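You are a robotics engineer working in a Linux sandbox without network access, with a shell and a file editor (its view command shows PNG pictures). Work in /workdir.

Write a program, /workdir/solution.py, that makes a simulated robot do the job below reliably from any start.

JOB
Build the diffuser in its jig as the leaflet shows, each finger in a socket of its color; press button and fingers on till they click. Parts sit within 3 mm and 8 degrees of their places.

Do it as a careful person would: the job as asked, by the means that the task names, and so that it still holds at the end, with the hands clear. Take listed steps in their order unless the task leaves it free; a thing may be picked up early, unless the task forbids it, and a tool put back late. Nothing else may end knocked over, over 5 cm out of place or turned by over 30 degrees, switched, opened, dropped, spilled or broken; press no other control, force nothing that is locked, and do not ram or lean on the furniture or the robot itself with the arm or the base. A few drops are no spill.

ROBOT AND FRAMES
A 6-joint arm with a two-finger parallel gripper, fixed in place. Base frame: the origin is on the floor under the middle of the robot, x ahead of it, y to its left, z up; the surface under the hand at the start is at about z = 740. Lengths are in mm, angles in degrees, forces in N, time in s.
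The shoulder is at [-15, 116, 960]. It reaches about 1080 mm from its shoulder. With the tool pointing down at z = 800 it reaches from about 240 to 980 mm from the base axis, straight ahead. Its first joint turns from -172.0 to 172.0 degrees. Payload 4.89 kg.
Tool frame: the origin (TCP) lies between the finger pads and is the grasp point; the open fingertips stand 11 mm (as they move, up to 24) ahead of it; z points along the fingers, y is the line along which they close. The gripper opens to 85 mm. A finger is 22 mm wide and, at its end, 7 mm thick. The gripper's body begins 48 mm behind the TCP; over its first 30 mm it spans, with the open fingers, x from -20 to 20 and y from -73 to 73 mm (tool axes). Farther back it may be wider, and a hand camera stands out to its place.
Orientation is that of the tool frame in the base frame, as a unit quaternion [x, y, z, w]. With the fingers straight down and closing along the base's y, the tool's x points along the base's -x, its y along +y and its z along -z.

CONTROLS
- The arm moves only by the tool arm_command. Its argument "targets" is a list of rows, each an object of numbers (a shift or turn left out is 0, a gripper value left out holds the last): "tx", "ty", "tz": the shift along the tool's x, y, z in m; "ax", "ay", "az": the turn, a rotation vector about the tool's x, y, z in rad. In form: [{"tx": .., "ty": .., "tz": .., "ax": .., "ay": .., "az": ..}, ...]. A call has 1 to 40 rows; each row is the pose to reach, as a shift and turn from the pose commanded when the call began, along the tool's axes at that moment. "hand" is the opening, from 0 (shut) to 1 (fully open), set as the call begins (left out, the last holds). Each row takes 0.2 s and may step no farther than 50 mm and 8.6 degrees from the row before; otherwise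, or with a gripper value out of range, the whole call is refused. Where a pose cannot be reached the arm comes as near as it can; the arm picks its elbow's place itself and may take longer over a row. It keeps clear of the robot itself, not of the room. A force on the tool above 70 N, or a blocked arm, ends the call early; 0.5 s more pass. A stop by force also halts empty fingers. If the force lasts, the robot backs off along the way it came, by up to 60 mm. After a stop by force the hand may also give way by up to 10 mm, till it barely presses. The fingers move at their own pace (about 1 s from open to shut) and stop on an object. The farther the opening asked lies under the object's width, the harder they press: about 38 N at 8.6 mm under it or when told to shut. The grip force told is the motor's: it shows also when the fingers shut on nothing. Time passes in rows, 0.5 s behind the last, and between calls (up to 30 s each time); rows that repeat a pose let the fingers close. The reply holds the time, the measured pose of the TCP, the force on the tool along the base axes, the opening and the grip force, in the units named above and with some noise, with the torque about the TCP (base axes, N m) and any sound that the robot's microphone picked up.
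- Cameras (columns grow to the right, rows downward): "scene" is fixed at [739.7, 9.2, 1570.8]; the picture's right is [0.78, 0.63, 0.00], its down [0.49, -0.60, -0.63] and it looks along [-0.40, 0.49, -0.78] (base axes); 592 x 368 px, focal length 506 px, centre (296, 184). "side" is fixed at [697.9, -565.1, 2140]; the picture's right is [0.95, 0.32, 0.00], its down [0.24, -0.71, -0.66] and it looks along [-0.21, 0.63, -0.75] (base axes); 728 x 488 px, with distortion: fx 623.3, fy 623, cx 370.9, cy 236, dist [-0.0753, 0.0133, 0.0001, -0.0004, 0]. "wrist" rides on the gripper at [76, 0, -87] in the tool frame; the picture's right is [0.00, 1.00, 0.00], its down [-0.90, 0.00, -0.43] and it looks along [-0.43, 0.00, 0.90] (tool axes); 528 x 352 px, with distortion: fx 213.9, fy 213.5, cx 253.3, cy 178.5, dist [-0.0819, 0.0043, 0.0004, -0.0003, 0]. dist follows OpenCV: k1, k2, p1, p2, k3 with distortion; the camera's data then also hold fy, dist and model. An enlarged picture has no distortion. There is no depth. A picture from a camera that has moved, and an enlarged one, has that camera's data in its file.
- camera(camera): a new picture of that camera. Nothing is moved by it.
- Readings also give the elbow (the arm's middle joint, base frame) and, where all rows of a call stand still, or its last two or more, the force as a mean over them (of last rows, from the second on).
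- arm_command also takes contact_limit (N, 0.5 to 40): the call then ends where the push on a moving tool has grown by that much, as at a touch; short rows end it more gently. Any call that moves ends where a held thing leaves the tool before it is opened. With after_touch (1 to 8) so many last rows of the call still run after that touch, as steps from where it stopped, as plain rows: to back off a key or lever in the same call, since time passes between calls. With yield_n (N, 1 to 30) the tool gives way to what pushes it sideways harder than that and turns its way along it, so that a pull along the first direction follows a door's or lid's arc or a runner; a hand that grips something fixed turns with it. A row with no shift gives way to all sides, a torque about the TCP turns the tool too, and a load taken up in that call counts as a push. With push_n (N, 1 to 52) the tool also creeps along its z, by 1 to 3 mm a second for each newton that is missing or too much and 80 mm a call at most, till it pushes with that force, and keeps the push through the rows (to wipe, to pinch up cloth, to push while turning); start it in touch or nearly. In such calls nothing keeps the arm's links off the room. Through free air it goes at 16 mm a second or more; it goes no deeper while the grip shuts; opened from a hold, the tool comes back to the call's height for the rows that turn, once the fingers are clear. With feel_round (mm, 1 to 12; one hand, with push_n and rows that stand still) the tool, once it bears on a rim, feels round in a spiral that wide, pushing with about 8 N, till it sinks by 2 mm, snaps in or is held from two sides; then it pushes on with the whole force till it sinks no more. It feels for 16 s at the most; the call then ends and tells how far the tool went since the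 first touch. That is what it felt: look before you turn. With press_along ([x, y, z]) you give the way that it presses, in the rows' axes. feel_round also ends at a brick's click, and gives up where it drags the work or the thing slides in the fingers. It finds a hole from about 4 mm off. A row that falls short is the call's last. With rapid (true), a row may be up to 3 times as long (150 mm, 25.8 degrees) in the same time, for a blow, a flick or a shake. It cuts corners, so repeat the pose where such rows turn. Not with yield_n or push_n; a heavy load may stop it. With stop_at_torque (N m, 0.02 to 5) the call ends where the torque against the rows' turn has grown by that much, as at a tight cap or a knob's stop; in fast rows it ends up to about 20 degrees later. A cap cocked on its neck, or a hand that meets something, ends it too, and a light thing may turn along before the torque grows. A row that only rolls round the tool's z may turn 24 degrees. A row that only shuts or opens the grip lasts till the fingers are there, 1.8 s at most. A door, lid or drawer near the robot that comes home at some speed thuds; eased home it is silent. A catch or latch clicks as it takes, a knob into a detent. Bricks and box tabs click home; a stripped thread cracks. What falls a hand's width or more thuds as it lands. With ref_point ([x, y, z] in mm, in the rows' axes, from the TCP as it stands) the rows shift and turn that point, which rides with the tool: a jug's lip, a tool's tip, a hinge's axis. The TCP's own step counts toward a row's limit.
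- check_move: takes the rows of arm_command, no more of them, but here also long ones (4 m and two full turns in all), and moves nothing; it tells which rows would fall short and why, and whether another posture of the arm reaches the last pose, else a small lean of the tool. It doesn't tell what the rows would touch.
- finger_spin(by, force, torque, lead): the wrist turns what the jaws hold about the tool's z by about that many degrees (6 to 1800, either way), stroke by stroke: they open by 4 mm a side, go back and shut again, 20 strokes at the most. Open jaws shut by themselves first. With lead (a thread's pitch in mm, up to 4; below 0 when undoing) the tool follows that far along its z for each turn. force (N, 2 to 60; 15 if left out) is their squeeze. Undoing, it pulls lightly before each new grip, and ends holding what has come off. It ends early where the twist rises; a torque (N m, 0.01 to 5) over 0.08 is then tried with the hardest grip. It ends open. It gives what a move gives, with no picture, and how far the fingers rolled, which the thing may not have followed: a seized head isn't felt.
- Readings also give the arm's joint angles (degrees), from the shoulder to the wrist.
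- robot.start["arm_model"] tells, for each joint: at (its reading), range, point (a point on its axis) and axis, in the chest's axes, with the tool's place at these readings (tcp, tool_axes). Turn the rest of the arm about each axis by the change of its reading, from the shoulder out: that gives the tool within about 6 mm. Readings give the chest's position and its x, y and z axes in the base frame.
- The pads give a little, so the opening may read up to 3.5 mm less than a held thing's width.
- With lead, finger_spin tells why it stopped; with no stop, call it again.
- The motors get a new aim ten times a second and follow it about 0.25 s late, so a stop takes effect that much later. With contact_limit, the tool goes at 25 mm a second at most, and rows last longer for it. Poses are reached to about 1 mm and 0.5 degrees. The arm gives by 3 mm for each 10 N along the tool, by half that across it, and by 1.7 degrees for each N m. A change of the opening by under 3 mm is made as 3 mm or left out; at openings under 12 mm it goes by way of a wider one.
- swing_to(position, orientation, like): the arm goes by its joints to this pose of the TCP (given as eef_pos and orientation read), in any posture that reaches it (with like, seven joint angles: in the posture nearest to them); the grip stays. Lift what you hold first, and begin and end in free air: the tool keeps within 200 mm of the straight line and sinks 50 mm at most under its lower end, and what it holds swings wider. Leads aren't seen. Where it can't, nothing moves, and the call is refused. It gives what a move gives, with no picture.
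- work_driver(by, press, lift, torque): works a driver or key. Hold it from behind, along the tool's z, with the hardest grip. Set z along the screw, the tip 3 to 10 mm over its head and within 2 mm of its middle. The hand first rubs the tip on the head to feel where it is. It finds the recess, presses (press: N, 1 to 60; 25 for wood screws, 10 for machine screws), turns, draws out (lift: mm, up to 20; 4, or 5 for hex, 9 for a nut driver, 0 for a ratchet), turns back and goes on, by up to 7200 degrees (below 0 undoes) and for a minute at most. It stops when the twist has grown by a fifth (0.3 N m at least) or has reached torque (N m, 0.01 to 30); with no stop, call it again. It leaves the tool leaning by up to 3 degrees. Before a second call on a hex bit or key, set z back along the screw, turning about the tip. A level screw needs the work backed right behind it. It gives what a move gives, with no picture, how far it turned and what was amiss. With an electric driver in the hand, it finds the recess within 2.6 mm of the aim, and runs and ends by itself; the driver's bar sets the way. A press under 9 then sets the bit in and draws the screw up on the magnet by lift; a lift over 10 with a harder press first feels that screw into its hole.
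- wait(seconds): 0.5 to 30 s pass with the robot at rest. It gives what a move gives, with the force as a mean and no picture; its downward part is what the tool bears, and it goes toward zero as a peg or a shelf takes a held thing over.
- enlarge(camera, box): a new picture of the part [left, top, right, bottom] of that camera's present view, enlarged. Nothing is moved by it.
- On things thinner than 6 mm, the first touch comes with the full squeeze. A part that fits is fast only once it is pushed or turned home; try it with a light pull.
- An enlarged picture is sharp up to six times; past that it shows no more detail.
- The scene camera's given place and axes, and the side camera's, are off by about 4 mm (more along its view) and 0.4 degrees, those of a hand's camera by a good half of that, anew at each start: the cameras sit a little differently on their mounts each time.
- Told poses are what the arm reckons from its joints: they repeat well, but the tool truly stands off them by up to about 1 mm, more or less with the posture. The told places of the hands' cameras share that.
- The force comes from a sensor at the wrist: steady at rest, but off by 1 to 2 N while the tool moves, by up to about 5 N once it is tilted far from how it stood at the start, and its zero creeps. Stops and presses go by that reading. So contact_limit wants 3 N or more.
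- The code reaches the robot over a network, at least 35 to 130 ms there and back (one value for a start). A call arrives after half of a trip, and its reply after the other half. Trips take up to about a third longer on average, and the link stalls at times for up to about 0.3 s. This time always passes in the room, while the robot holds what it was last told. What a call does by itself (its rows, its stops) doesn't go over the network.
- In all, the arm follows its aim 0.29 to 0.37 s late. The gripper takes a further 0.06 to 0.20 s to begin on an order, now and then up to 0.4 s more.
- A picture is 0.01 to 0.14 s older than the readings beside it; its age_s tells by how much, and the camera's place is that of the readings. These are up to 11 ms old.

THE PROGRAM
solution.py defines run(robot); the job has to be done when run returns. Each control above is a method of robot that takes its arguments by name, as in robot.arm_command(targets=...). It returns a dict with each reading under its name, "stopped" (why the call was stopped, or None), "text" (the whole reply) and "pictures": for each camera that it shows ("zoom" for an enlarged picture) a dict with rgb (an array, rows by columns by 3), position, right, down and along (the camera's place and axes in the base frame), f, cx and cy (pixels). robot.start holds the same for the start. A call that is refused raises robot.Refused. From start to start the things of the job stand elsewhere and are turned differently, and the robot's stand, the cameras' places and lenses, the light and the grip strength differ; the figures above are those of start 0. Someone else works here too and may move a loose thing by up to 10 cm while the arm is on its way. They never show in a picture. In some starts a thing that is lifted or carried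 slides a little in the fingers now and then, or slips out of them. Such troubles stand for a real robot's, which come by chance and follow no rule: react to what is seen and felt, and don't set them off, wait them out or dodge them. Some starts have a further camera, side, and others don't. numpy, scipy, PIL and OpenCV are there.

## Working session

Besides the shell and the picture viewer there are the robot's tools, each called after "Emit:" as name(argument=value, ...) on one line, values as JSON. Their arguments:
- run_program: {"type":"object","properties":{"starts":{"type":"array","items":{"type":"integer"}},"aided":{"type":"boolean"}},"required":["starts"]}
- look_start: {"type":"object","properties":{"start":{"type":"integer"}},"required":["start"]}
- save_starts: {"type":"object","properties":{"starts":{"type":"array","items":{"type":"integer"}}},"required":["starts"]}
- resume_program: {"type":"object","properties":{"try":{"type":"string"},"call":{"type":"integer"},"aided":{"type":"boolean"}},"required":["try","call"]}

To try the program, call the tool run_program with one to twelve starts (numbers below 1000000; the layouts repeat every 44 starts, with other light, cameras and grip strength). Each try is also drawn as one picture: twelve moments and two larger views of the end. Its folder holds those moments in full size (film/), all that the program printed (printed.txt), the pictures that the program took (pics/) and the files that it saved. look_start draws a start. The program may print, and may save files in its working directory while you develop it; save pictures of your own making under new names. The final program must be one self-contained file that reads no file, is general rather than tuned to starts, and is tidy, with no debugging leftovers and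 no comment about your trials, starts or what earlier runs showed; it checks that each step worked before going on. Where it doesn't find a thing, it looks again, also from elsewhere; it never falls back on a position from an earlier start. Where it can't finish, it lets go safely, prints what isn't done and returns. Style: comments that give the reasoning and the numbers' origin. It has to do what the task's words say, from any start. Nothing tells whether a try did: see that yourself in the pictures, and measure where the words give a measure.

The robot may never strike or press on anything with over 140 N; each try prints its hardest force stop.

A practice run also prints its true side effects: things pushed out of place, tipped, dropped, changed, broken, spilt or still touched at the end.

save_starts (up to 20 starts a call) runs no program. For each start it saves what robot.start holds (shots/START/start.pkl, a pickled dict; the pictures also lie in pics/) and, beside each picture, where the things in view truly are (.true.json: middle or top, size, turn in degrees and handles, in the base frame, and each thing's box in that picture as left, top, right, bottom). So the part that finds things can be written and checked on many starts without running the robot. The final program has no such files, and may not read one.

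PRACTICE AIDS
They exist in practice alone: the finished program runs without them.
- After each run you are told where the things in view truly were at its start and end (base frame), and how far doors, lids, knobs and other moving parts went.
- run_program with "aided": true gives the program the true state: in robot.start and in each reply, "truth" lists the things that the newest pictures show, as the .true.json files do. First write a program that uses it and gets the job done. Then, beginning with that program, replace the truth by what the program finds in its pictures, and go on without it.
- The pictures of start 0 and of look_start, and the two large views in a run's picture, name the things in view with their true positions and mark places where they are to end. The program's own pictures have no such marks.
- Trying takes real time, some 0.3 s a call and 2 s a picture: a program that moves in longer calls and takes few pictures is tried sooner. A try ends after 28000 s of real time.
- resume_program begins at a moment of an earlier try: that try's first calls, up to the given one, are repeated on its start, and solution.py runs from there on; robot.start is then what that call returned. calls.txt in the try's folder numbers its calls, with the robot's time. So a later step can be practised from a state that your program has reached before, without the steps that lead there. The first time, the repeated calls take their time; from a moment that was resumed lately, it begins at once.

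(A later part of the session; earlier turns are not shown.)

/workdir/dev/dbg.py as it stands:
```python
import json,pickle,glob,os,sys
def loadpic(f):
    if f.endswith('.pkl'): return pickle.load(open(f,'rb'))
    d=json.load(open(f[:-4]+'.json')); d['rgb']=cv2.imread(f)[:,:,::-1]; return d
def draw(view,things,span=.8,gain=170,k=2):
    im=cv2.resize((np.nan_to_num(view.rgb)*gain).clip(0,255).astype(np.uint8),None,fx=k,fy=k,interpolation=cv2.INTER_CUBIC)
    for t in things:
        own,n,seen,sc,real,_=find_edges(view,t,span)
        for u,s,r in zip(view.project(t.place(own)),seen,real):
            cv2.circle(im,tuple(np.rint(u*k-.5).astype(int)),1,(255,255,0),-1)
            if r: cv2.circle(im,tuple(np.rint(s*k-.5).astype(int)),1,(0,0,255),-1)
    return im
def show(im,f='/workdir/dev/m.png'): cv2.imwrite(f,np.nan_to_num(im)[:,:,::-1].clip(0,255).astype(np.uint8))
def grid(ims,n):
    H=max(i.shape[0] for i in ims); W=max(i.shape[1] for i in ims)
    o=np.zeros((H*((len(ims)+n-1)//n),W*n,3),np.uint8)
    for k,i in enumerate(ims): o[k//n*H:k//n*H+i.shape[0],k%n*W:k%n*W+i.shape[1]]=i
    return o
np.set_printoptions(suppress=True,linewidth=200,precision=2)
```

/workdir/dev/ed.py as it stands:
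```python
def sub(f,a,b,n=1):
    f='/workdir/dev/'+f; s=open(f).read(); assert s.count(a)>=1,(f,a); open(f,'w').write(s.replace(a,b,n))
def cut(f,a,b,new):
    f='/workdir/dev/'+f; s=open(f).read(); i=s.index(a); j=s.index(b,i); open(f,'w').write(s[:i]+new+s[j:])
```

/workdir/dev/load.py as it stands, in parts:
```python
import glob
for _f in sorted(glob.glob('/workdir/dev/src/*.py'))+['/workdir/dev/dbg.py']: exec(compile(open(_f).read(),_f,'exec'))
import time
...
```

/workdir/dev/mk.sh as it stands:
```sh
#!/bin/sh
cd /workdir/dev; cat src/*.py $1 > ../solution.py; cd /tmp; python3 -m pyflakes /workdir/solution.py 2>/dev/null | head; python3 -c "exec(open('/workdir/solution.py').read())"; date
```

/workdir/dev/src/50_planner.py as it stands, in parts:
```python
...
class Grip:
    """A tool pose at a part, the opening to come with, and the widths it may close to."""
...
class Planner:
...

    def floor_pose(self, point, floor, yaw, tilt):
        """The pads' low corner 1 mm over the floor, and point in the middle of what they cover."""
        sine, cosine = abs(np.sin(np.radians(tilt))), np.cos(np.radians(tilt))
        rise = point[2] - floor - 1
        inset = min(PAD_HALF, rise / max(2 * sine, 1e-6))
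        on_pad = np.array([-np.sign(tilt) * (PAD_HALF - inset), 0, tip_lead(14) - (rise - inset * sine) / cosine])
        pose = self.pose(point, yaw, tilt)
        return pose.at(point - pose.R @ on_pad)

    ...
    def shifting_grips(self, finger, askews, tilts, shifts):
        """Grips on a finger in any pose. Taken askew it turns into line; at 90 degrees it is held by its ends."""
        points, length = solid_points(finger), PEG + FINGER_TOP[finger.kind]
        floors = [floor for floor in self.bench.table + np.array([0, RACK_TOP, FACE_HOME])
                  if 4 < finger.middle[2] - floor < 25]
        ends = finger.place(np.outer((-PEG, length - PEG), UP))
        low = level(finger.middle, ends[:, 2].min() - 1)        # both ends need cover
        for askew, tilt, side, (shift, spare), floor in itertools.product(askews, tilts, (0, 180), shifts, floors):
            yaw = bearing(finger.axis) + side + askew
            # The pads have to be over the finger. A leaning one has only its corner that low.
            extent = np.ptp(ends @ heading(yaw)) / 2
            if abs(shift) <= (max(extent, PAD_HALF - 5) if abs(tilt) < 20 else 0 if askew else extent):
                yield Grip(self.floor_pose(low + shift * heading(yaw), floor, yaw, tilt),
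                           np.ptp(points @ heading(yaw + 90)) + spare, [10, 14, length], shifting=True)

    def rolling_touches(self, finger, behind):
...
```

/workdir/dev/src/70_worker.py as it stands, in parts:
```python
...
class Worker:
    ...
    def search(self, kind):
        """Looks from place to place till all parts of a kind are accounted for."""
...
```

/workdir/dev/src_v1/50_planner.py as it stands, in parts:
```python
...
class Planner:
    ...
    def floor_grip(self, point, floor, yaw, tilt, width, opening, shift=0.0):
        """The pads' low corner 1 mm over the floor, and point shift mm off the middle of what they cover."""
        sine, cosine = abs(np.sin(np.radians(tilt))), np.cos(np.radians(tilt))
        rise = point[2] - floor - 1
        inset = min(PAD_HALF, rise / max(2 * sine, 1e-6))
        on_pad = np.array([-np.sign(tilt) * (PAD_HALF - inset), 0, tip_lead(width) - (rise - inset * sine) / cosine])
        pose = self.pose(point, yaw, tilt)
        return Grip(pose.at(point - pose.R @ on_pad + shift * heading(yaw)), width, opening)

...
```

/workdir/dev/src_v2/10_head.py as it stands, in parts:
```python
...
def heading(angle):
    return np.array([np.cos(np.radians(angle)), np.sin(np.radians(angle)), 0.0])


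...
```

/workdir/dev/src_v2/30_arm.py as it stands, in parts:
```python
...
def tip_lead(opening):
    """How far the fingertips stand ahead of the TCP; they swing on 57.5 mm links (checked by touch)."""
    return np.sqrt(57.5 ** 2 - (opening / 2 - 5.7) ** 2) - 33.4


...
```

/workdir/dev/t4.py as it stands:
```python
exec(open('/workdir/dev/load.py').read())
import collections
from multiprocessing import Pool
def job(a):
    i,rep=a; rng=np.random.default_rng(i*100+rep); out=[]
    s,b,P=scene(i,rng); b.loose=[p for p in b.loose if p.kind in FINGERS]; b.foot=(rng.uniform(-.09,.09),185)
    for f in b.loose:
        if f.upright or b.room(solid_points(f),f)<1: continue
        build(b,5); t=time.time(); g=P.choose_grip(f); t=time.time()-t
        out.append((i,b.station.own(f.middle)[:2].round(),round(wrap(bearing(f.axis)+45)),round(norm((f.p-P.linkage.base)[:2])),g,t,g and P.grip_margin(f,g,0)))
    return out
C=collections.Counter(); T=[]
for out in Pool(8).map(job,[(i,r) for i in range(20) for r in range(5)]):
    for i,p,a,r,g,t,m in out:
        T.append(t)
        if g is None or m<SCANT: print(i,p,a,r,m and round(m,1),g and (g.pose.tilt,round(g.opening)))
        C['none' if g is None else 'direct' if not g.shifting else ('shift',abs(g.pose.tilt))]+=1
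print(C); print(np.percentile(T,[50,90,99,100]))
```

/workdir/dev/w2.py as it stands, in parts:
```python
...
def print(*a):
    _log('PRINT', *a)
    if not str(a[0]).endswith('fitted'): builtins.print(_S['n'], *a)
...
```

```bash
cd /workdir/runs; python3 - <<'E'
import glob,re
for f in sorted(glob.glob('0*/log.txt')):
    L=open(f).read().splitlines()
    for i,l in enumerate(L):
        m=re.search(r"'hand': 0.0\}.* w ([\d.]+) ([\d.]+)",l)
        if m and float(m[1])>28:
            nxt=[x for x in L[i+1:i+12]]
            out=next((('DROP' if 'DROP' in x else 'slip' if 'left the tool' in x else 'ok' if 'let_go' in x else 'notclosed' if 'did not close' in x else None) for x in nxt if any(k in x for k in('DROP','left the tool','let_go','did not close'))),'?')
            g=next(x for x in L[i::-1] if 'G(P' in x)
            print(f[:13],l[1:4],m[1],m[2],out,g[g.index('G(P'):][-42:], 'slips in run',sum('left the tool' in x for x in L))
E
cat 025_start25/printed.txt; ./../dev/lg 028_start25 180 205 190
```

```text
010_start0/lo 132 43.9 37.2 ok G(P([576.03 536.   762.53] 167 0.0) 44 54) slips in run 0
011_start0/lo 156 43.9 37.5 ok (P([577.69 535.94 763.49] 347 -6.0) 44 54) slips in run 1
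012_start11/l 275 33.1 28.7 ok G(P([484.14 811.92 763.31] 402 0.0) 33 41) slips in run 0
012_start16/l 334 32.8 27.7 ok G(P([549.48 697.55 765.25] 61 -6.0) 33 43) slips in run 0
012_start3/lo 309 33.3 26.3 ok G(P([474.91 352.14 764.45] 48 0.0) 33 41) slips in run 2
012_start8/lo 158 44.0 29.7 ok G(P([672.31 585.51 762.04] 236 0.0) 44 54) slips in run 2
014_start3/lo 345 33.3 25.9 ok ] 48 0.0) open 41 shift way [ 0.  0. 27.]) slips in run 1
015_start44/l 177 43.9 41.5 ok  348 0.0) open 51 shift way [ 0.  0. 28.]) slips in run 0
015_start57/l 323 33.2 28.5 ok 89 -13.0) open 41 shift way [ 0.  0. 27.]) slips in run 0
015_start62/l 188 44.0 36.4 ok 310 -6.0) open 52 shift way [ 0.  0. 28.]) slips in run 0
015_start63/l 221 44.1 24.4 ok  265 0.0) open 54 shift way [ 0.  0. 28.]) slips in run 1
016_start45/l 459 32.9 23.9 ok  177 0.0) open 43 shift way [ 0.  0. 27.]) slips in run 0
016_start46/l 283 43.9 24.1 ok  375 0.0) open 54 shift way [ 0.  0. 28.]) slips in run 2
016_start46/l 331 42.9 23.8 slip 63 -13.0) open 55 shift way [ 0.  0. 28.]) slips in run 2
016_start46/l 356 43.9 23.8 ok  238 0.0) open 54 shift way [ 0.  0. 29.]) slips in run 2
016_start46/l 602 43.9 23.7 ok  218 0.0) open 55 shift way [ 0.  0. 29.]) slips in run 2
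016_start47/l 280 43.9 38.5 DROP 42 -32.0) open 54 shift way [ 0.  0. 29.]) slips in run 1
016_start47/l 577 32.9 40.0 ok ] 54 6.0) open 38 shift way [ 0.  0. 27.]) slips in run 1
016_start52/l 174 44.2 28.5 ok ] 97 0.0) open 54 shift way [ 0.  0. 28.]) slips in run 0
016_start52/l 276 44.2 28.8 ok  286 0.0) open 54 shift way [ 0.  0. 28.]) slips in run 0
016_start52/l 416 32.6 29.0 ok 358 -6.0) open 38 shift way [ 0.  0. 28.]) slips in run 0
018_start54/l 156 44.1 30.1 ok  337 0.0) open 55 shift way [ 0.  0. 31.]) slips in run 0
018_start54/l 269 44.1 30.0 ok 334 -6.0) open 51 shift way [ 0.  0. 28.]) slips in run 0
018_start56/l 146 44.4 25.8 ok 60 -13.0) open 54 shift way [ 0.  0. 28.]) slips in run 2
018_start56/l 411 44.0 25.3 ok  103 0.0) open 54 shift way [ 0.  0. 28.]) slips in run 2
018_start58/l 131 44.0 26.0 ok  310 0.0) open 54 shift way [ 0.  0. 28.]) slips in run 0
018_start58/l 394 33.3 25.8 DROP  131 0.0) open 43 shift way [ 0.  0. 27.]) slips in run 0
018_start58/l 510 32.8 25.8 ok  154 0.0) open 43 shift way [ 0.  0. 27.]) slips in run 0
018_start58/l 589 32.8 25.9 ok  120 0.0) open 43 shift way [ 0.  0. 27.]) slips in run 0
018_start58/l 914 33.3 26.0 DROP  136 0.0) open 43 shift way [ 0.  0. 27.]) slips in run 0
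018_start59/l 283 43.9 37.7 ok 78 -13.0) open 51 shift way [ 0.  0. 28.]) slips in run 1
018_start60/l 428 32.9 38.5 DROP ] 61 0.0) open 40 shift way [ 0.  0. 27.]) slips in run 0
019_start58/l 145 44.0 26.1 ok  310 0.0) open 54 shift way [ 0.  0. 28.]) slips in run 0
019_start58/l 235 44.0 25.1 ok  238 0.0) open 54 shift way [ 0.  0. 28.]) slips in run 0
019_start88/l 177 43.9 31.1 ok 14 -13.0) open 51 shift way [ 0.  0. 28.]) slips in run 1
019_start88/l 255 43.9 31.6 DROP  348 0.0) open 51 shift way [ 0.  0. 28.]) slips in run 1
019_start91/l 418 32.8 29.3 slip 37 -13.0) open 38 shift way [ 0.  0. 27.]) slips in run 1
019_start91/l 480 33.2 29.0 ok 193 -6.0) open 40 shift way [ 0.  0. 27.]) slips in run 1
019_start96/l 201 44.1 27.2 ok  236 0.0) open 54 shift way [ 0.  0. 28.]) slips in run 0
023_start92/l 280 44.1 39.2 slip  173 0.0) open 54 shift way [ 0.  0. 28.]) slips in run 2
023_start92/l 454 32.8 41.2 ok 211 -6.0) open 43 shift way [ 0.  0. 27.]) slips in run 2
023_start93/l 215 44.0 29.4 ok  208 0.0) open 54 shift way [ 0.  0. 28.]) slips in run 1
023_start93/l 262 44.0 29.6 ok 96 -13.0) open 51 shift way [ 0.  0. 28.]) slips in run 1
023_start95/l 224 44.0 34.6 DROP 93 -32.0) open 54 shift way [ 0.  0. 28.]) slips in run 0
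023_start97/l 484 32.7 36.0 ok  380 0.0) open 43 shift way [ 0.  0. 27.]) slips in run 0
023_start99/l 539 32.9 44.7 slip  380 0.0) open 38 shift way [ 0.  0. 27.]) slips in run 1
024_start102/ 137 44.0 26.6 ok  310 0.0) open 54 shift way [ 0.  0. 28.]) slips in run 0
024_start102/ 472 33.2 27.2 ok 317 -6.0) open 39 shift way [ 0.  0. 27.]) slips in run 0
024_start98/l 423 32.8 31.8 ok  269 0.0) open 43 shift way [ 0.  0. 27.]) slips in run 0
026_start25/l 196 29.2 20.0 notclosed 40 -42.0) open 50 shift way [ 0.  0. 28.]) slips in run 1
028_start25/l  17 44.0 22.8 slip .0) open 51 shift  None way [ 0.  0. 28.]) slips in run 2
028_start25/l  31 43.7 23.4 slip .0) open 51 shift  None way [ 0.  0. 28.]) slips in run 2
028_start25/l 198 32.9 23.6 ok .0) open 43 shift  None way [ 0.  0. 27.]) slips in run 2
air baffle fitted
face plate fitted
centre button fitted
long finger fitted
long finger fitted
trying again: the hand touched something on its way to the long finger
trying again: the fingers did not close on the long finger
trying again: the hand touched something on its way to the long finger
trying again: the hand touched something on its way to the long finger
trying again: the hand touched something on its way to the long finger
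trying again: the hand touched something on its way to the long finger
trying again: the hand touched something on its way to the long finger
trying again: there is no room to take the long finger
trying again: the hand touched something on its way to the long finger
trying again: the long finger slipped out of the hand
Stopped: a step failed ten times. Not fitted: long finger, short finger, short finger, short finger.
[180 609.3] track <bowl [455.21 626.12 739.88] ax[-0. -0. 1.] x-45 m1.00> d [-0.2 -0.6 0.1] dax [ 0. -0.] true-own [ 0.8 -1.1 0.1] tilt 0 yaw -46.0
[180 609.3] track <plate [455.68 626.88 818.83] ax[0. 0. 1.] x-136 m1.00> d [-0.2 -0.2 0. ] dax [-0. 0.] true-own [ 0.3 -0.9 0.2] tilt 0 yaw -46.0
[180 609.3] loose [('teal', 204, -91)]
[180 609.3] mouth/ring 0.97 True true-own [ 0.6 -0.7 0.8] tilt 0 yaw 72.0
[180 609.3] PRINT short finger fitted
[180 609.3] fit_finger teal
[182 613.1] loose [('teal', 204, -90)]
[183 613.1] track <teal [529.29 414.76 746.82] ax[ 0.9 0.45 -0. ] x-151 m0.99> d [0. 0.3 0.2] dax [ 0. -0.06] true-own [ 0.2 -0.5 0.2] tilt 90 yaw 26.0
[183 613.1] track <teal [544.08 422.79 746.82] ax[-0.86 -0.51 -0. ] x30 m0.54> d [ 0. 0.1 -0.4] dax [0. 0.01] true-own [ 0.1 -0.5 0.2] tilt 90 yaw 26.0
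[183 613.1] take <teal [529.29 414.76 746.82] ax[ 0.9 0.45 -0. ] x-151 m0.99>
[184 613.1] . {'hand': 0.0} [563.7, 446.0, 899.7] F [-0.5, 0.4, 0.0] w 0.0 18.9 []
[185 619.4] roll G(P([531.33 424.15 777.64] 296 0.0) open 0 shift [ 13.36 -26.86 0. ] way [ 0. 0. 14.])
[186 619.4] . {'contact_limit': 5.0} [531.1, 424.1, 777.8] F [-0.6, -0.2, 0.8] w 0.0 14.1 ['stopped in row 10']
[187 622.1] . {} [531.1, 424.1, 777.7] F [-1.2, -0.5, 5.1] w 0.0 13.8 []
[188 623.2] . {} [544.9, 397.9, 777.4] F [0.1, 1.0, 2.4] w 0.0 14.6 []
[189 626.1] . {} [544.6, 397.7, 791.5] F [-0.2, 0.4, -0.1] w 0.0 19.3 []
[191 631.2] loose [('teal', 219, -94)]
[192 631.2] track <teal [536.45 401.89 746.83] ax[0.9 0.44 0. ] x28 m1.00> d [-0. 0.5 -0.1] dax [-0. -0.07] true-own [ 0.1 -0.6 0.2] tilt 90 yaw -64.0
[192 631.2] track <teal [551.26 409.78 746.83] ax[-0.86 -0.5 0. ] x-150 m0.49> d [-0. 0. 0.] dax [-0. 0.] true-own [-0. -0.6 0.2] tilt 90 yaw -64.0
[192 631.2] take <teal [536.45 401.89 746.83] ax[0.9 0.44 0. ] x28 m1.00>
[193 631.2] . {'hand': np.float64(0.5)} [519.7, 453.7, 899.7] F [-0.3, 0.2, -0.4] w 42.9 0.1 []
[194 640.1] pick <teal [536.45 401.89 746.83] ax[0.9 0.44 0. ] x28 m1.00> G(P([543.94 405.58 764.91] 116 0.0) open 43 shift None way [ 0. 0. 27.])
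[195 640.1] track <teal [536.2 401.41 746.84] ax[0.9 0.44 0. ] x25 m1.00> d [-0. -0.3 -0.4] dax [-0. 0.] true-own [ 0.3 -0.1 0.2] tilt 90 yaw -64.0
[196 640.1] . {'contact_limit': 5.0} [544.3, 406.2, 765.2] F [-0.5, -0.3, 0.4] w 42.9 0.0 []
[198 643.2] . {'hand': 0.0} [543.7, 405.3, 764.5] F [-0.2, 0.1, 0.0] w 32.9 23.6 []
[199 646.3] set_aside
[201 660.9] . {'contact_limit': 4.0} [307.3, 477.8, 765.3] F [-0.3, 0.0, 1.6] w 32.9 23.7 ['stopped in row 10']
[201 663.4] let_go 45
[202 663.4] . {'hand': 0.47} [307.3, 477.8, 765.3] F [-0.2, 0.0, 0.8] w 40.0 0.1 []
[205 668.9] loose [('teal', -1, -210)]
```

```bash
cd /workdir/dev; cat > x2.py <<'E'
exec(open('/workdir/dev/ed.py').read())
sub('src/50_planner.py','''    def floor_pose(self, point, floor, yaw, tilt):
        """The pads' low corner 1 mm over the floor, and point in the middle of what they cover."""''','''    def floor_pose(self, point, floor, yaw, tilt, width=14):
        """Closed to width, the pads' low corner is 1 mm over the floor, and point in the middle of what they cover."""''')
sub('src/50_planner.py','''0, tip_lead(14) - (rise - inset * sine) / cosine])''','''0, tip_lead(width) - (rise - inset * sine) / cosine])''')
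sub('src/50_planner.py','''                yield Grip(self.floor_pose(low + shift * heading(yaw), floor, yaw, tilt),
                           np.ptp(points @ heading(yaw + 90)) + spare, [10, 14, length], shifting=True)
''','''                pose = self.floor_pose(low + shift * heading(yaw), floor, yaw, tilt, length if abs(askew) > 80 else 14)
                yield Grip(pose, np.ptp(points @ heading(yaw + 90)) + spare, [10, 14, length], shifting=True)
''')
E
python3 x2.py; awk 'length>120{print FILENAME": "FNR}' src/*.py; export OMP_NUM_THREADS=1; sed -i 's/Pool(8)/Pool(2)/' t4.py; time python3 t4.py | tail -20; for m in jig plate rack; do python3 t7.py $m 150 | tail -12; done
```

```text
18 [ 95. -50.] 86 609 2.2 (-32, 49)
Counter({'direct': 282, ('shift', 0): 209, ('shift', 6): 47, ('shift', 13): 20, ('shift', 32): 10, ('shift', 22): 8, ('shift', 52): 1})
[0.04 0.26 2.13 6.93]
18 0 [ 34. -44.] 56 -73 644
12 4 [26. 50.] 57 up 834
11 4 [-52.  36.] 63 -80 862
19 3 [ 24. -51.] 56 -70 584
16 0 [-47. -29.] 55 80 698
5 3 [-45.  37.] 58 up 802
11 1 [-38.  67.] 77 -67 899
8 5 [ 17. -55.] 58 up 668
6 0 [-27.  58.] 64 -80 773
8 1 [42. 36.] 55 49 745
1 3 [35. 36.] 50 up 758
jig {'direct': 13, 'tight': 8, 'shift': 62, 'none': 15} [ 1.25  4.36 11.38 11.44]
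11 4 [20. 35.] 40 24 836
15 5 [-16. -17.] 24 72 702
13 3 [-2. 21.] 21 66 799
19 3 [-30.  -3.] 30 -52 641
6 5 [20. 29.] 35 54 736
5 3 [-20.  17.] 26 up 775
9 3 [-22.  -6.] 23 -72 809
8 5 [  8. -25.] 26 up 699
11 3 [  1. -21.] 21 -61 794
9 3 [23.  4.] 24 -85 790
19 4 [-17. -17.] 24 56 623
plate {'direct': 12, 'tight': 22, 'none': 14, 'shift': 29} [1.56 3.55 4.95 5.64]
rack {'direct': 22, 'shift': 128} [1.44 1.73 1.9  1.94]
real	1m0.086s
user	1m46.867s
sys	0m0.270s
```

```bash
cd /workdir/dev; export OMP_NUM_THREADS=1; sed 's#/workdir/dev/src/#/workdir/dev/src_v2/#' load.py > load2.py; sed 's#load.py#load2.py#' t7.py > t7b.py; for m in jig plate; do python3 t7b.py $m 150 | tail -1; done
```

```text
jig {'direct': 13, 'tight': 7, 'shift': 63, 'none': 15} [ 1.34  4.75 12.52 13.2 ]
plate {'direct': 12, 'tight': 13, 'none': 10, 'shift': 42} [1.05 3.74 5.75 6.57]
```

```bash
cd /workdir/dev; ./mk.sh wrap.py
```

```text
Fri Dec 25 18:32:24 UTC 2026
```

Emit:
run_program(starts=[69,150,135,142], aided=true)

```text
start 69: the program ran to its end; ended at 703 s after 390 calls; force stops 0; side effects: none; picture: runs/029_start69/film.png
truly, at the start (base frame, mm): air baffle middle [324.0, 600.0, 752.0], turned 118.0 degrees; face plate middle [350.0, 744.0, 751.0], turned -56.0 degrees; center button middle [413.0, 540.0, 749.0], turned 56.0 degrees; long finger middle [203.0, 614.0, 747.0], turned -124.0 degrees; long finger middle [320.0, 486.0, 747.0], turned -65.0 degrees; long finger middle [565.0, 439.0, 747.0], turned 77.0 degrees; short finger middle [387.0, 362.0, 747.0], turned 47.0 degrees; short finger middle [259.0, 475.0, 747.0], turned 139.0 degrees; short finger middle [537.0, 418.0, 747.0], turned 26.0 degrees; red gift box back wall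 middle [574.0, 169.0, 741.0], turned to -0.0 degrees (shut 90.0, open 0.0); red gift box lid middle [510.0, 232.0, 741.0], turned to -0.0 degrees (shut 90.0, open 0.0); red gift box right back ear middle [661.0, 252.0, 741.0], turned to 0.0 degrees (shut 90.0, open 0.0); red gift box middle [641.0, 101.0, 741.0], turned 45.0 degrees; red gift box right lid wing middle [584.0, 311.0, 741.0], turned to 0.0 degrees (shut 90.0, open 0.0); red gift box left back ear middle [491.0, 82.0, 741.0], turned to 0.0 degrees (shut 90.0, open 0.0); red gift box left lid wing middle [432.0, 158.0, 741.0], turned to 0.0 degrees (shut 90.0, open 0.0)
truly, at the end (base frame, mm): air baffle middle [456.0, 626.0, 809.0], turned 112.0 degrees; face plate middle [456.0, 626.0, 830.0], turned -44.0 degrees; center button middle [456.0, 626.0, 850.0], turned 59.0 degrees; long finger middle [428.0, 597.0, 842.0], turned 159.0 degrees; long finger middle [495.0, 616.0, 842.0], turned -13.0 degrees; long finger middle [445.0, 665.0, 842.0], turned -148.0 degrees; short finger middle [484.0, 655.0, 836.0], turned 94.0 degrees; short finger middle [467.0, 587.0, 836.0], turned -125.0 degrees; short finger middle [417.0, 636.0, 836.0], turned 145.0 degrees; diffuser bowl middle [456.0, 626.0, 796.0], turned -43.0 degrees; red gift box lid flap middle [450.0, 293.0, 741.0], turned to -0.0 degrees (shut 90.0, open 0.0); lamp lens middle [179.0, 722.0, 753.0], turned -45.0 degrees; medium roller middle [229.0, 773.0, 771.0], turned -45.0 degrees; red gift box lid middle [510.0, 232.0, 741.0], turned to -0.0 degrees (shut 90.0, open 0.0); red gift box right lid wing middle [584.0, 311.0, 741.0], turned to 0.0 degrees (shut 90.0, open 0.0); red gift box left lid wing middle [432.0, 158.0, 741.0],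 turned to 0.0 degrees (shut 90.0, open 0.0)
truly, parts that move: red gift box back wall turns from 90 (shut) to 0 (open) degrees: -0 at the start, -0 to -0 on the way, -0 at the end; red gift box lid turns from 90 (shut) to 0 (open) degrees: -0 at the start, -0 to -0 on the way, -0 at the end; red gift box right back ear turns from 90 (shut) to 0 (open) degrees: 0 at the start, 0 to 0 on the way, 0 at the end; red gift box right lid wing turns from 90 (shut) to 0 (open) degrees: 0 at the start, 0 to 0 on the way, 0 at the end; red gift box left back ear turns from 90 (shut) to 0 (open) degrees: 0 at the start, 0 to 0 on the way, 0 at the end; red gift box left lid wing turns from 90 (shut) to 0 (open) degrees: 0 at the start, 0 to 0 on the way, 0 at the end; red gift box lid flap turns from 90 (shut) to 0 (open) degrees: -0 at the start, -0 to -0 on the way, -0 at the end

start 150: the program ran to its end; ended at 673 s after 412 calls; force stops 0; side effects: none; picture: runs/029_start150/film.png
truly, at the start (base frame, mm): air baffle middle [237.0, 436.0, 752.0], turned -107.0 degrees; face plate middle [356.0, 673.0, 751.0], turned -25.0 degrees; center button middle [435.0, 742.0, 749.0], turned -142.0 degrees; long finger middle [488.0, 453.0, 747.0], turned -36.0 degrees; long finger middle [446.0, 414.0, 747.0], turned -88.0 degrees; long finger middle [379.0, 359.0, 747.0], turned -52.0 degrees; short finger middle [614.0, 377.0, 747.0], turned 19.0 degrees; short finger middle [221.0, 535.0, 747.0], turned -128.0 degrees; short finger middle [613.0, 503.0, 747.0], turned 82.0 degrees; red gift box lid middle [510.0, 162.0, 741.0], turned to -0.0 degrees (shut 90.0, open 0.0); red gift box right lid wing middle [584.0, 240.0, 741.0],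 turned to 0.0 degrees (shut 90.0, open 0.0); red gift box lid flap middle [450.0, 222.0, 741.0], turned to -0.0 degrees (shut 90.0, open 0.0); red gift box back wall middle [574.0, 98.0, 741.0], turned to -0.0 degrees (shut 90.0, open 0.0); red gift box right back ear middle [661.0, 181.0, 741.0], turned to 0.0 degrees (shut 90.0, open 0.0); red gift box left lid wing middle [432.0, 87.0, 741.0], turned to 0.0 degrees (shut 90.0, open 0.0); folding brush middle [695.0, 271.0, 750.0], turned -42.0 degrees
truly, at the end (base frame, mm): air baffle middle [457.0, 555.0, 809.0], turned -117.0 degrees; face plate middle [456.0, 554.0, 830.0], turned -45.0 degrees; center button middle [457.0, 555.0, 850.0], turned -147.0 degrees; long finger middle [446.0, 593.0, 842.0], turned 93.0 degrees; long finger middle [495.0, 544.0, 842.0], turned -25.0 degrees; long finger middle [428.0, 526.0, 842.0], turned 164.0 degrees; short finger middle [418.0, 564.0, 836.0], turned 14.0 degrees; short finger middle [467.0, 516.0, 836.0], turned 126.0 degrees; short finger middle [484.0, 583.0, 836.0], turned 28.0 degrees; diffuser bowl middle [457.0, 555.0, 796.0], turned -42.0 degrees; red gift box lid flap middle [450.0, 222.0, 741.0], turned to -0.0 degrees (shut 90.0, open 0.0); lamp lens middle [179.0, 652.0, 753.0], turned -45.0 degrees; medium roller middle [229.0, 703.0, 771.0], turned -45.0 degrees; red gift box lid middle [510.0, 162.0, 741.0], turned to -0.0 degrees (shut 90.0, open 0.0); red gift box right lid wing middle [584.0, 240.0, 741.0], turned to 0.0 degrees (shut 90.0, open 0.0); heat dial middle [135.0, 695.0, 748.0], turned -5.0 degrees
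truly, parts that move: red gift box lid turns from 90 (shut) to 0 (open) degrees: -0 at the start, -0 to -0 on the way, -0 at the end; red gift box right lid wing turns from 90 (shut) to 0 (open) degrees: 0 at the start, 0 to 0 on the way, 0 at the end; red gift box lid flap turns from 90 (shut) to 0 (open) degrees: -0 at the start, -0 to -0 on the way, -0 at the end; red gift box back wall turns from 90 (shut) to 0 (open) degrees: -0 at the start, -0 to -0 on the way, -0 at the end; red gift box right back ear turns from 90 (shut) to 0 (open) degrees: 0 at the start, 0 to 0 on the way, 0 at the end; red gift box left lid wing turns from 90 (shut) to 0 (open) degrees: 0 at the start, 0 to 0 on the way, 0 at the end

start 135: the program ran to its end; ended at 824 s after 456 calls; force stops 0; side effects: none; picture: runs/029_start135/film.png
truly, at the start (base frame, mm): air baffle middle [216.0, 449.0, 752.0], turned -164.0 degrees; face plate middle [358.0, 697.0, 751.0], turned -139.0 degrees; center button middle [317.0, 474.0, 749.0], turned 8.0 degrees; long finger middle [540.0, 330.0, 747.0], turned 176.0 degrees; long finger middle [394.0, 470.0, 747.0], turned 150.0 degrees; long finger middle [412.0, 362.0, 747.0], turned -175.0 degrees; short finger middle [480.0, 354.0, 747.0], turned -42.0 degrees; short finger middle [326.0, 602.0, 747.0], turned -46.0 degrees; short finger middle [323.0, 549.0, 747.0], turned 108.0 degrees; medium roller middle [229.0, 703.0, 771.0], turned -45.0 degrees; lamp lens middle [179.0, 652.0, 753.0], turned -45.0 degrees; small roller middle [186.0, 746.0, 771.0], turned -45.0 degrees; heat dial middle [135.0, 695.0, 748.0], turned -5.0 degrees; small roller middle [91.0, 739.0, 771.0], turned -45.0 degrees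; large roller middle [280.0, 753.0, 771.0], turned -45.0 degrees; medium roller middle [142.0, 790.0, 771.0], turned -45.0 degrees
truly, at the end (base frame, mm): air baffle middle [456.0, 555.0, 809.0], turned 180.0 degrees; face plate middle [456.0, 555.0, 830.0], turned -165.0 degrees; center button middle [456.0, 555.0, 850.0], turned 1.0 degrees; long finger middle [428.0, 526.0, 842.0], turned -74.0 degrees; long finger middle [446.0, 593.0, 842.0], turned 27.0 degrees; long finger middle [495.0, 544.0, 842.0], turned -31.0 degrees; short finger middle [417.0, 565.0, 836.0], turned -27.0 degrees; short finger middle [484.0, 583.0, 836.0], turned 104.0 degrees; short finger middle [466.0, 516.0, 836.0], turned 1.0 degrees; diffuser bowl middle [456.0, 555.0, 796.0], turned -45.0 degrees; red gift box lid flap middle [450.0, 222.0, 741.0], turned to -0.0 degrees (shut 90.0, open 0.0); lamp lens middle [179.0, 652.0, 753.0], turned -45.0 degrees; medium roller middle [229.0, 703.0, 771.0], turned -45.0 degrees; red gift box lid middle [510.0, 162.0, 741.0], turned to -0.0 degrees (shut 90.0, open 0.0); red gift box right lid wing middle [584.0, 240.0, 741.0], turned to 0.0 degrees (shut 90.0, open 0.0); red gift box left lid wing middle [432.0, 87.0, 741.0], turned to 0.0 degrees (shut 90.0, open 0.0)
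truly, parts that move: red gift box right lid wing turns from 90 (shut) to 0 (open) degrees: 0 at the start, 0 to 0 on the way, 0 at the end; red gift box lid flap turns from 90 (shut) to 0 (open) degrees: -0 at the start, -0 to -0 on the way, -0 at the end; red gift box right back ear turns from 90 (shut) to 0 (open) degrees: 0 at the start, 0 to 0 on the way, 0 at the end; red gift box lid turns from 90 (shut) to 0 (open) degrees: -0 at the start, -0 to -0 on the way, -0 at the end; red gift box back wall turns from 90 (shut) to 0 (open) degrees: -0 at the start, -0 to -0 on the way, -0 at the end; red gift box left lid wing turns from 90 (shut) to 0 (open) degrees: 0 at the start, 0 to 0 on the way, 0 at the end
62 trying again: the face plate slipped out of the hand
76 trying again: the face plate slipped out of the hand
234 trying again: the long finger slipped out of the hand

start 142: the program ran to its end; ended at 663 s after 388 calls; force stops 0; side effects: none; picture: runs/029_start142/film.png
truly, at the start (base frame, mm): air baffle middle [325.0, 404.0, 752.0], turned 4.0 degrees; face plate middle [383.0, 775.0, 751.0], turned -42.0 degrees; center button middle [310.0, 613.0, 749.0], turned 81.0 degrees; long finger middle [596.0, 396.0, 747.0], turned -44.0 degrees; long finger middle [625.0, 648.0, 747.0], turned 34.0 degrees; long finger middle [573.0, 591.0, 747.0], turned 150.0 degrees; short finger middle [513.0, 734.0, 747.0], turned 179.0 degrees; short finger middle [286.0, 704.0, 747.0], turned 25.0 degrees; short finger middle [679.0, 506.0, 747.0], turned -122.0 degrees; diffuser bowl middle [456.0, 626.0, 796.0], turned -45.0 degrees; red gift box lid flap middle [450.0, 293.0, 741.0], turned to -0.0 degrees (shut 90.0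, open 0.0); red gift box right lid wing middle [584.0, 311.0, 741.0], turned to 0.0 degrees (shut 90.0, open 0.0); red gift box lid middle [510.0, 232.0, 741.0], turned to -0.0 degrees (shut 90.0, open 0.0); folding brush middle [695.0, 342.0, 750.0], turned -42.0 degrees; red gift box right back ear middle [661.0, 252.0, 741.0], turned to 0.0 degrees (shut 90.0, open 0.0); red gift box left lid wing middle [432.0, 158.0, 741.0], turned to 0.0 degrees (shut 90.0, open 0.0)
truly, at the end (base frame, mm): air baffle middle [456.0, 625.0, 809.0], turned 6.0 degrees; face plate middle [456.0, 625.0, 830.0], turned -44.0 degrees; center button middle [456.0, 625.0, 850.0], turned 72.0 degrees; long finger middle [428.0, 596.0, 842.0], turned 93.0 degrees; long finger middle [445.0, 663.0, 842.0], turned 48.0 degrees; long finger middle [495.0, 615.0, 842.0], turned -75.0 degrees; short finger middle [417.0, 634.0, 836.0], turned -41.0 degrees; short finger middle [467.0, 586.0, 836.0], turned -100.0 degrees; short finger middle [483.0, 654.0, 836.0], turned 68.0 degrees; diffuser bowl middle [456.0, 625.0, 796.0], turned -43.0 degrees; red gift box lid flap middle [450.0, 293.0, 741.0], turned to -0.0 degrees (shut 90.0, open 0.0); lamp lens middle [179.0, 722.0, 753.0], turned -45.0 degrees; medium roller middle [229.0, 773.0, 771.0], turned -45.0 degrees; red gift box lid middle [510.0, 232.0, 741.0], turned to -0.0 degrees (shut 90.0, open 0.0); red gift box right lid wing middle [584.0, 311.0, 741.0], turned to 0.0 degrees (shut 90.0, open 0.0); red gift box left lid wing middle [432.0, 158.0, 741.0], turned to 0.0 degrees (shut 90.0, open 0.0)
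truly, parts that move: red gift box lid flap turns from 90 (shut) to 0 (open) degrees: -0 at the start, -0 to -0 on the way, -0 at the end; red gift box right lid wing turns from 90 (shut) to 0 (open) degrees: 0 at the start, 0 to 0 on the way, 0 at the end; red gift box lid turns from 90 (shut) to 0 (open) degrees: -0 at the start, -0 to -0 on the way, -0 at the end; red gift box right back ear turns from 90 (shut) to 0 (open) degrees: 0 at the start, 0 to 0 on the way, 0 at the end; red gift box left lid wing turns from 90 (shut) to 0 (open) degrees: 0 at the start, 0 to 0 on the way, 0 at the end; red gift box back wall turns from 90 (shut) to 0 (open) degrees: -0 at the start, -0 to -0 on the way, -0 at the end; red gift box right side turns from 90 (shut) to 0 (open) degrees: -0 at the start, -0 to -0 on the way, -0 at the end
210 trying again: the long finger is no longer where it was
```

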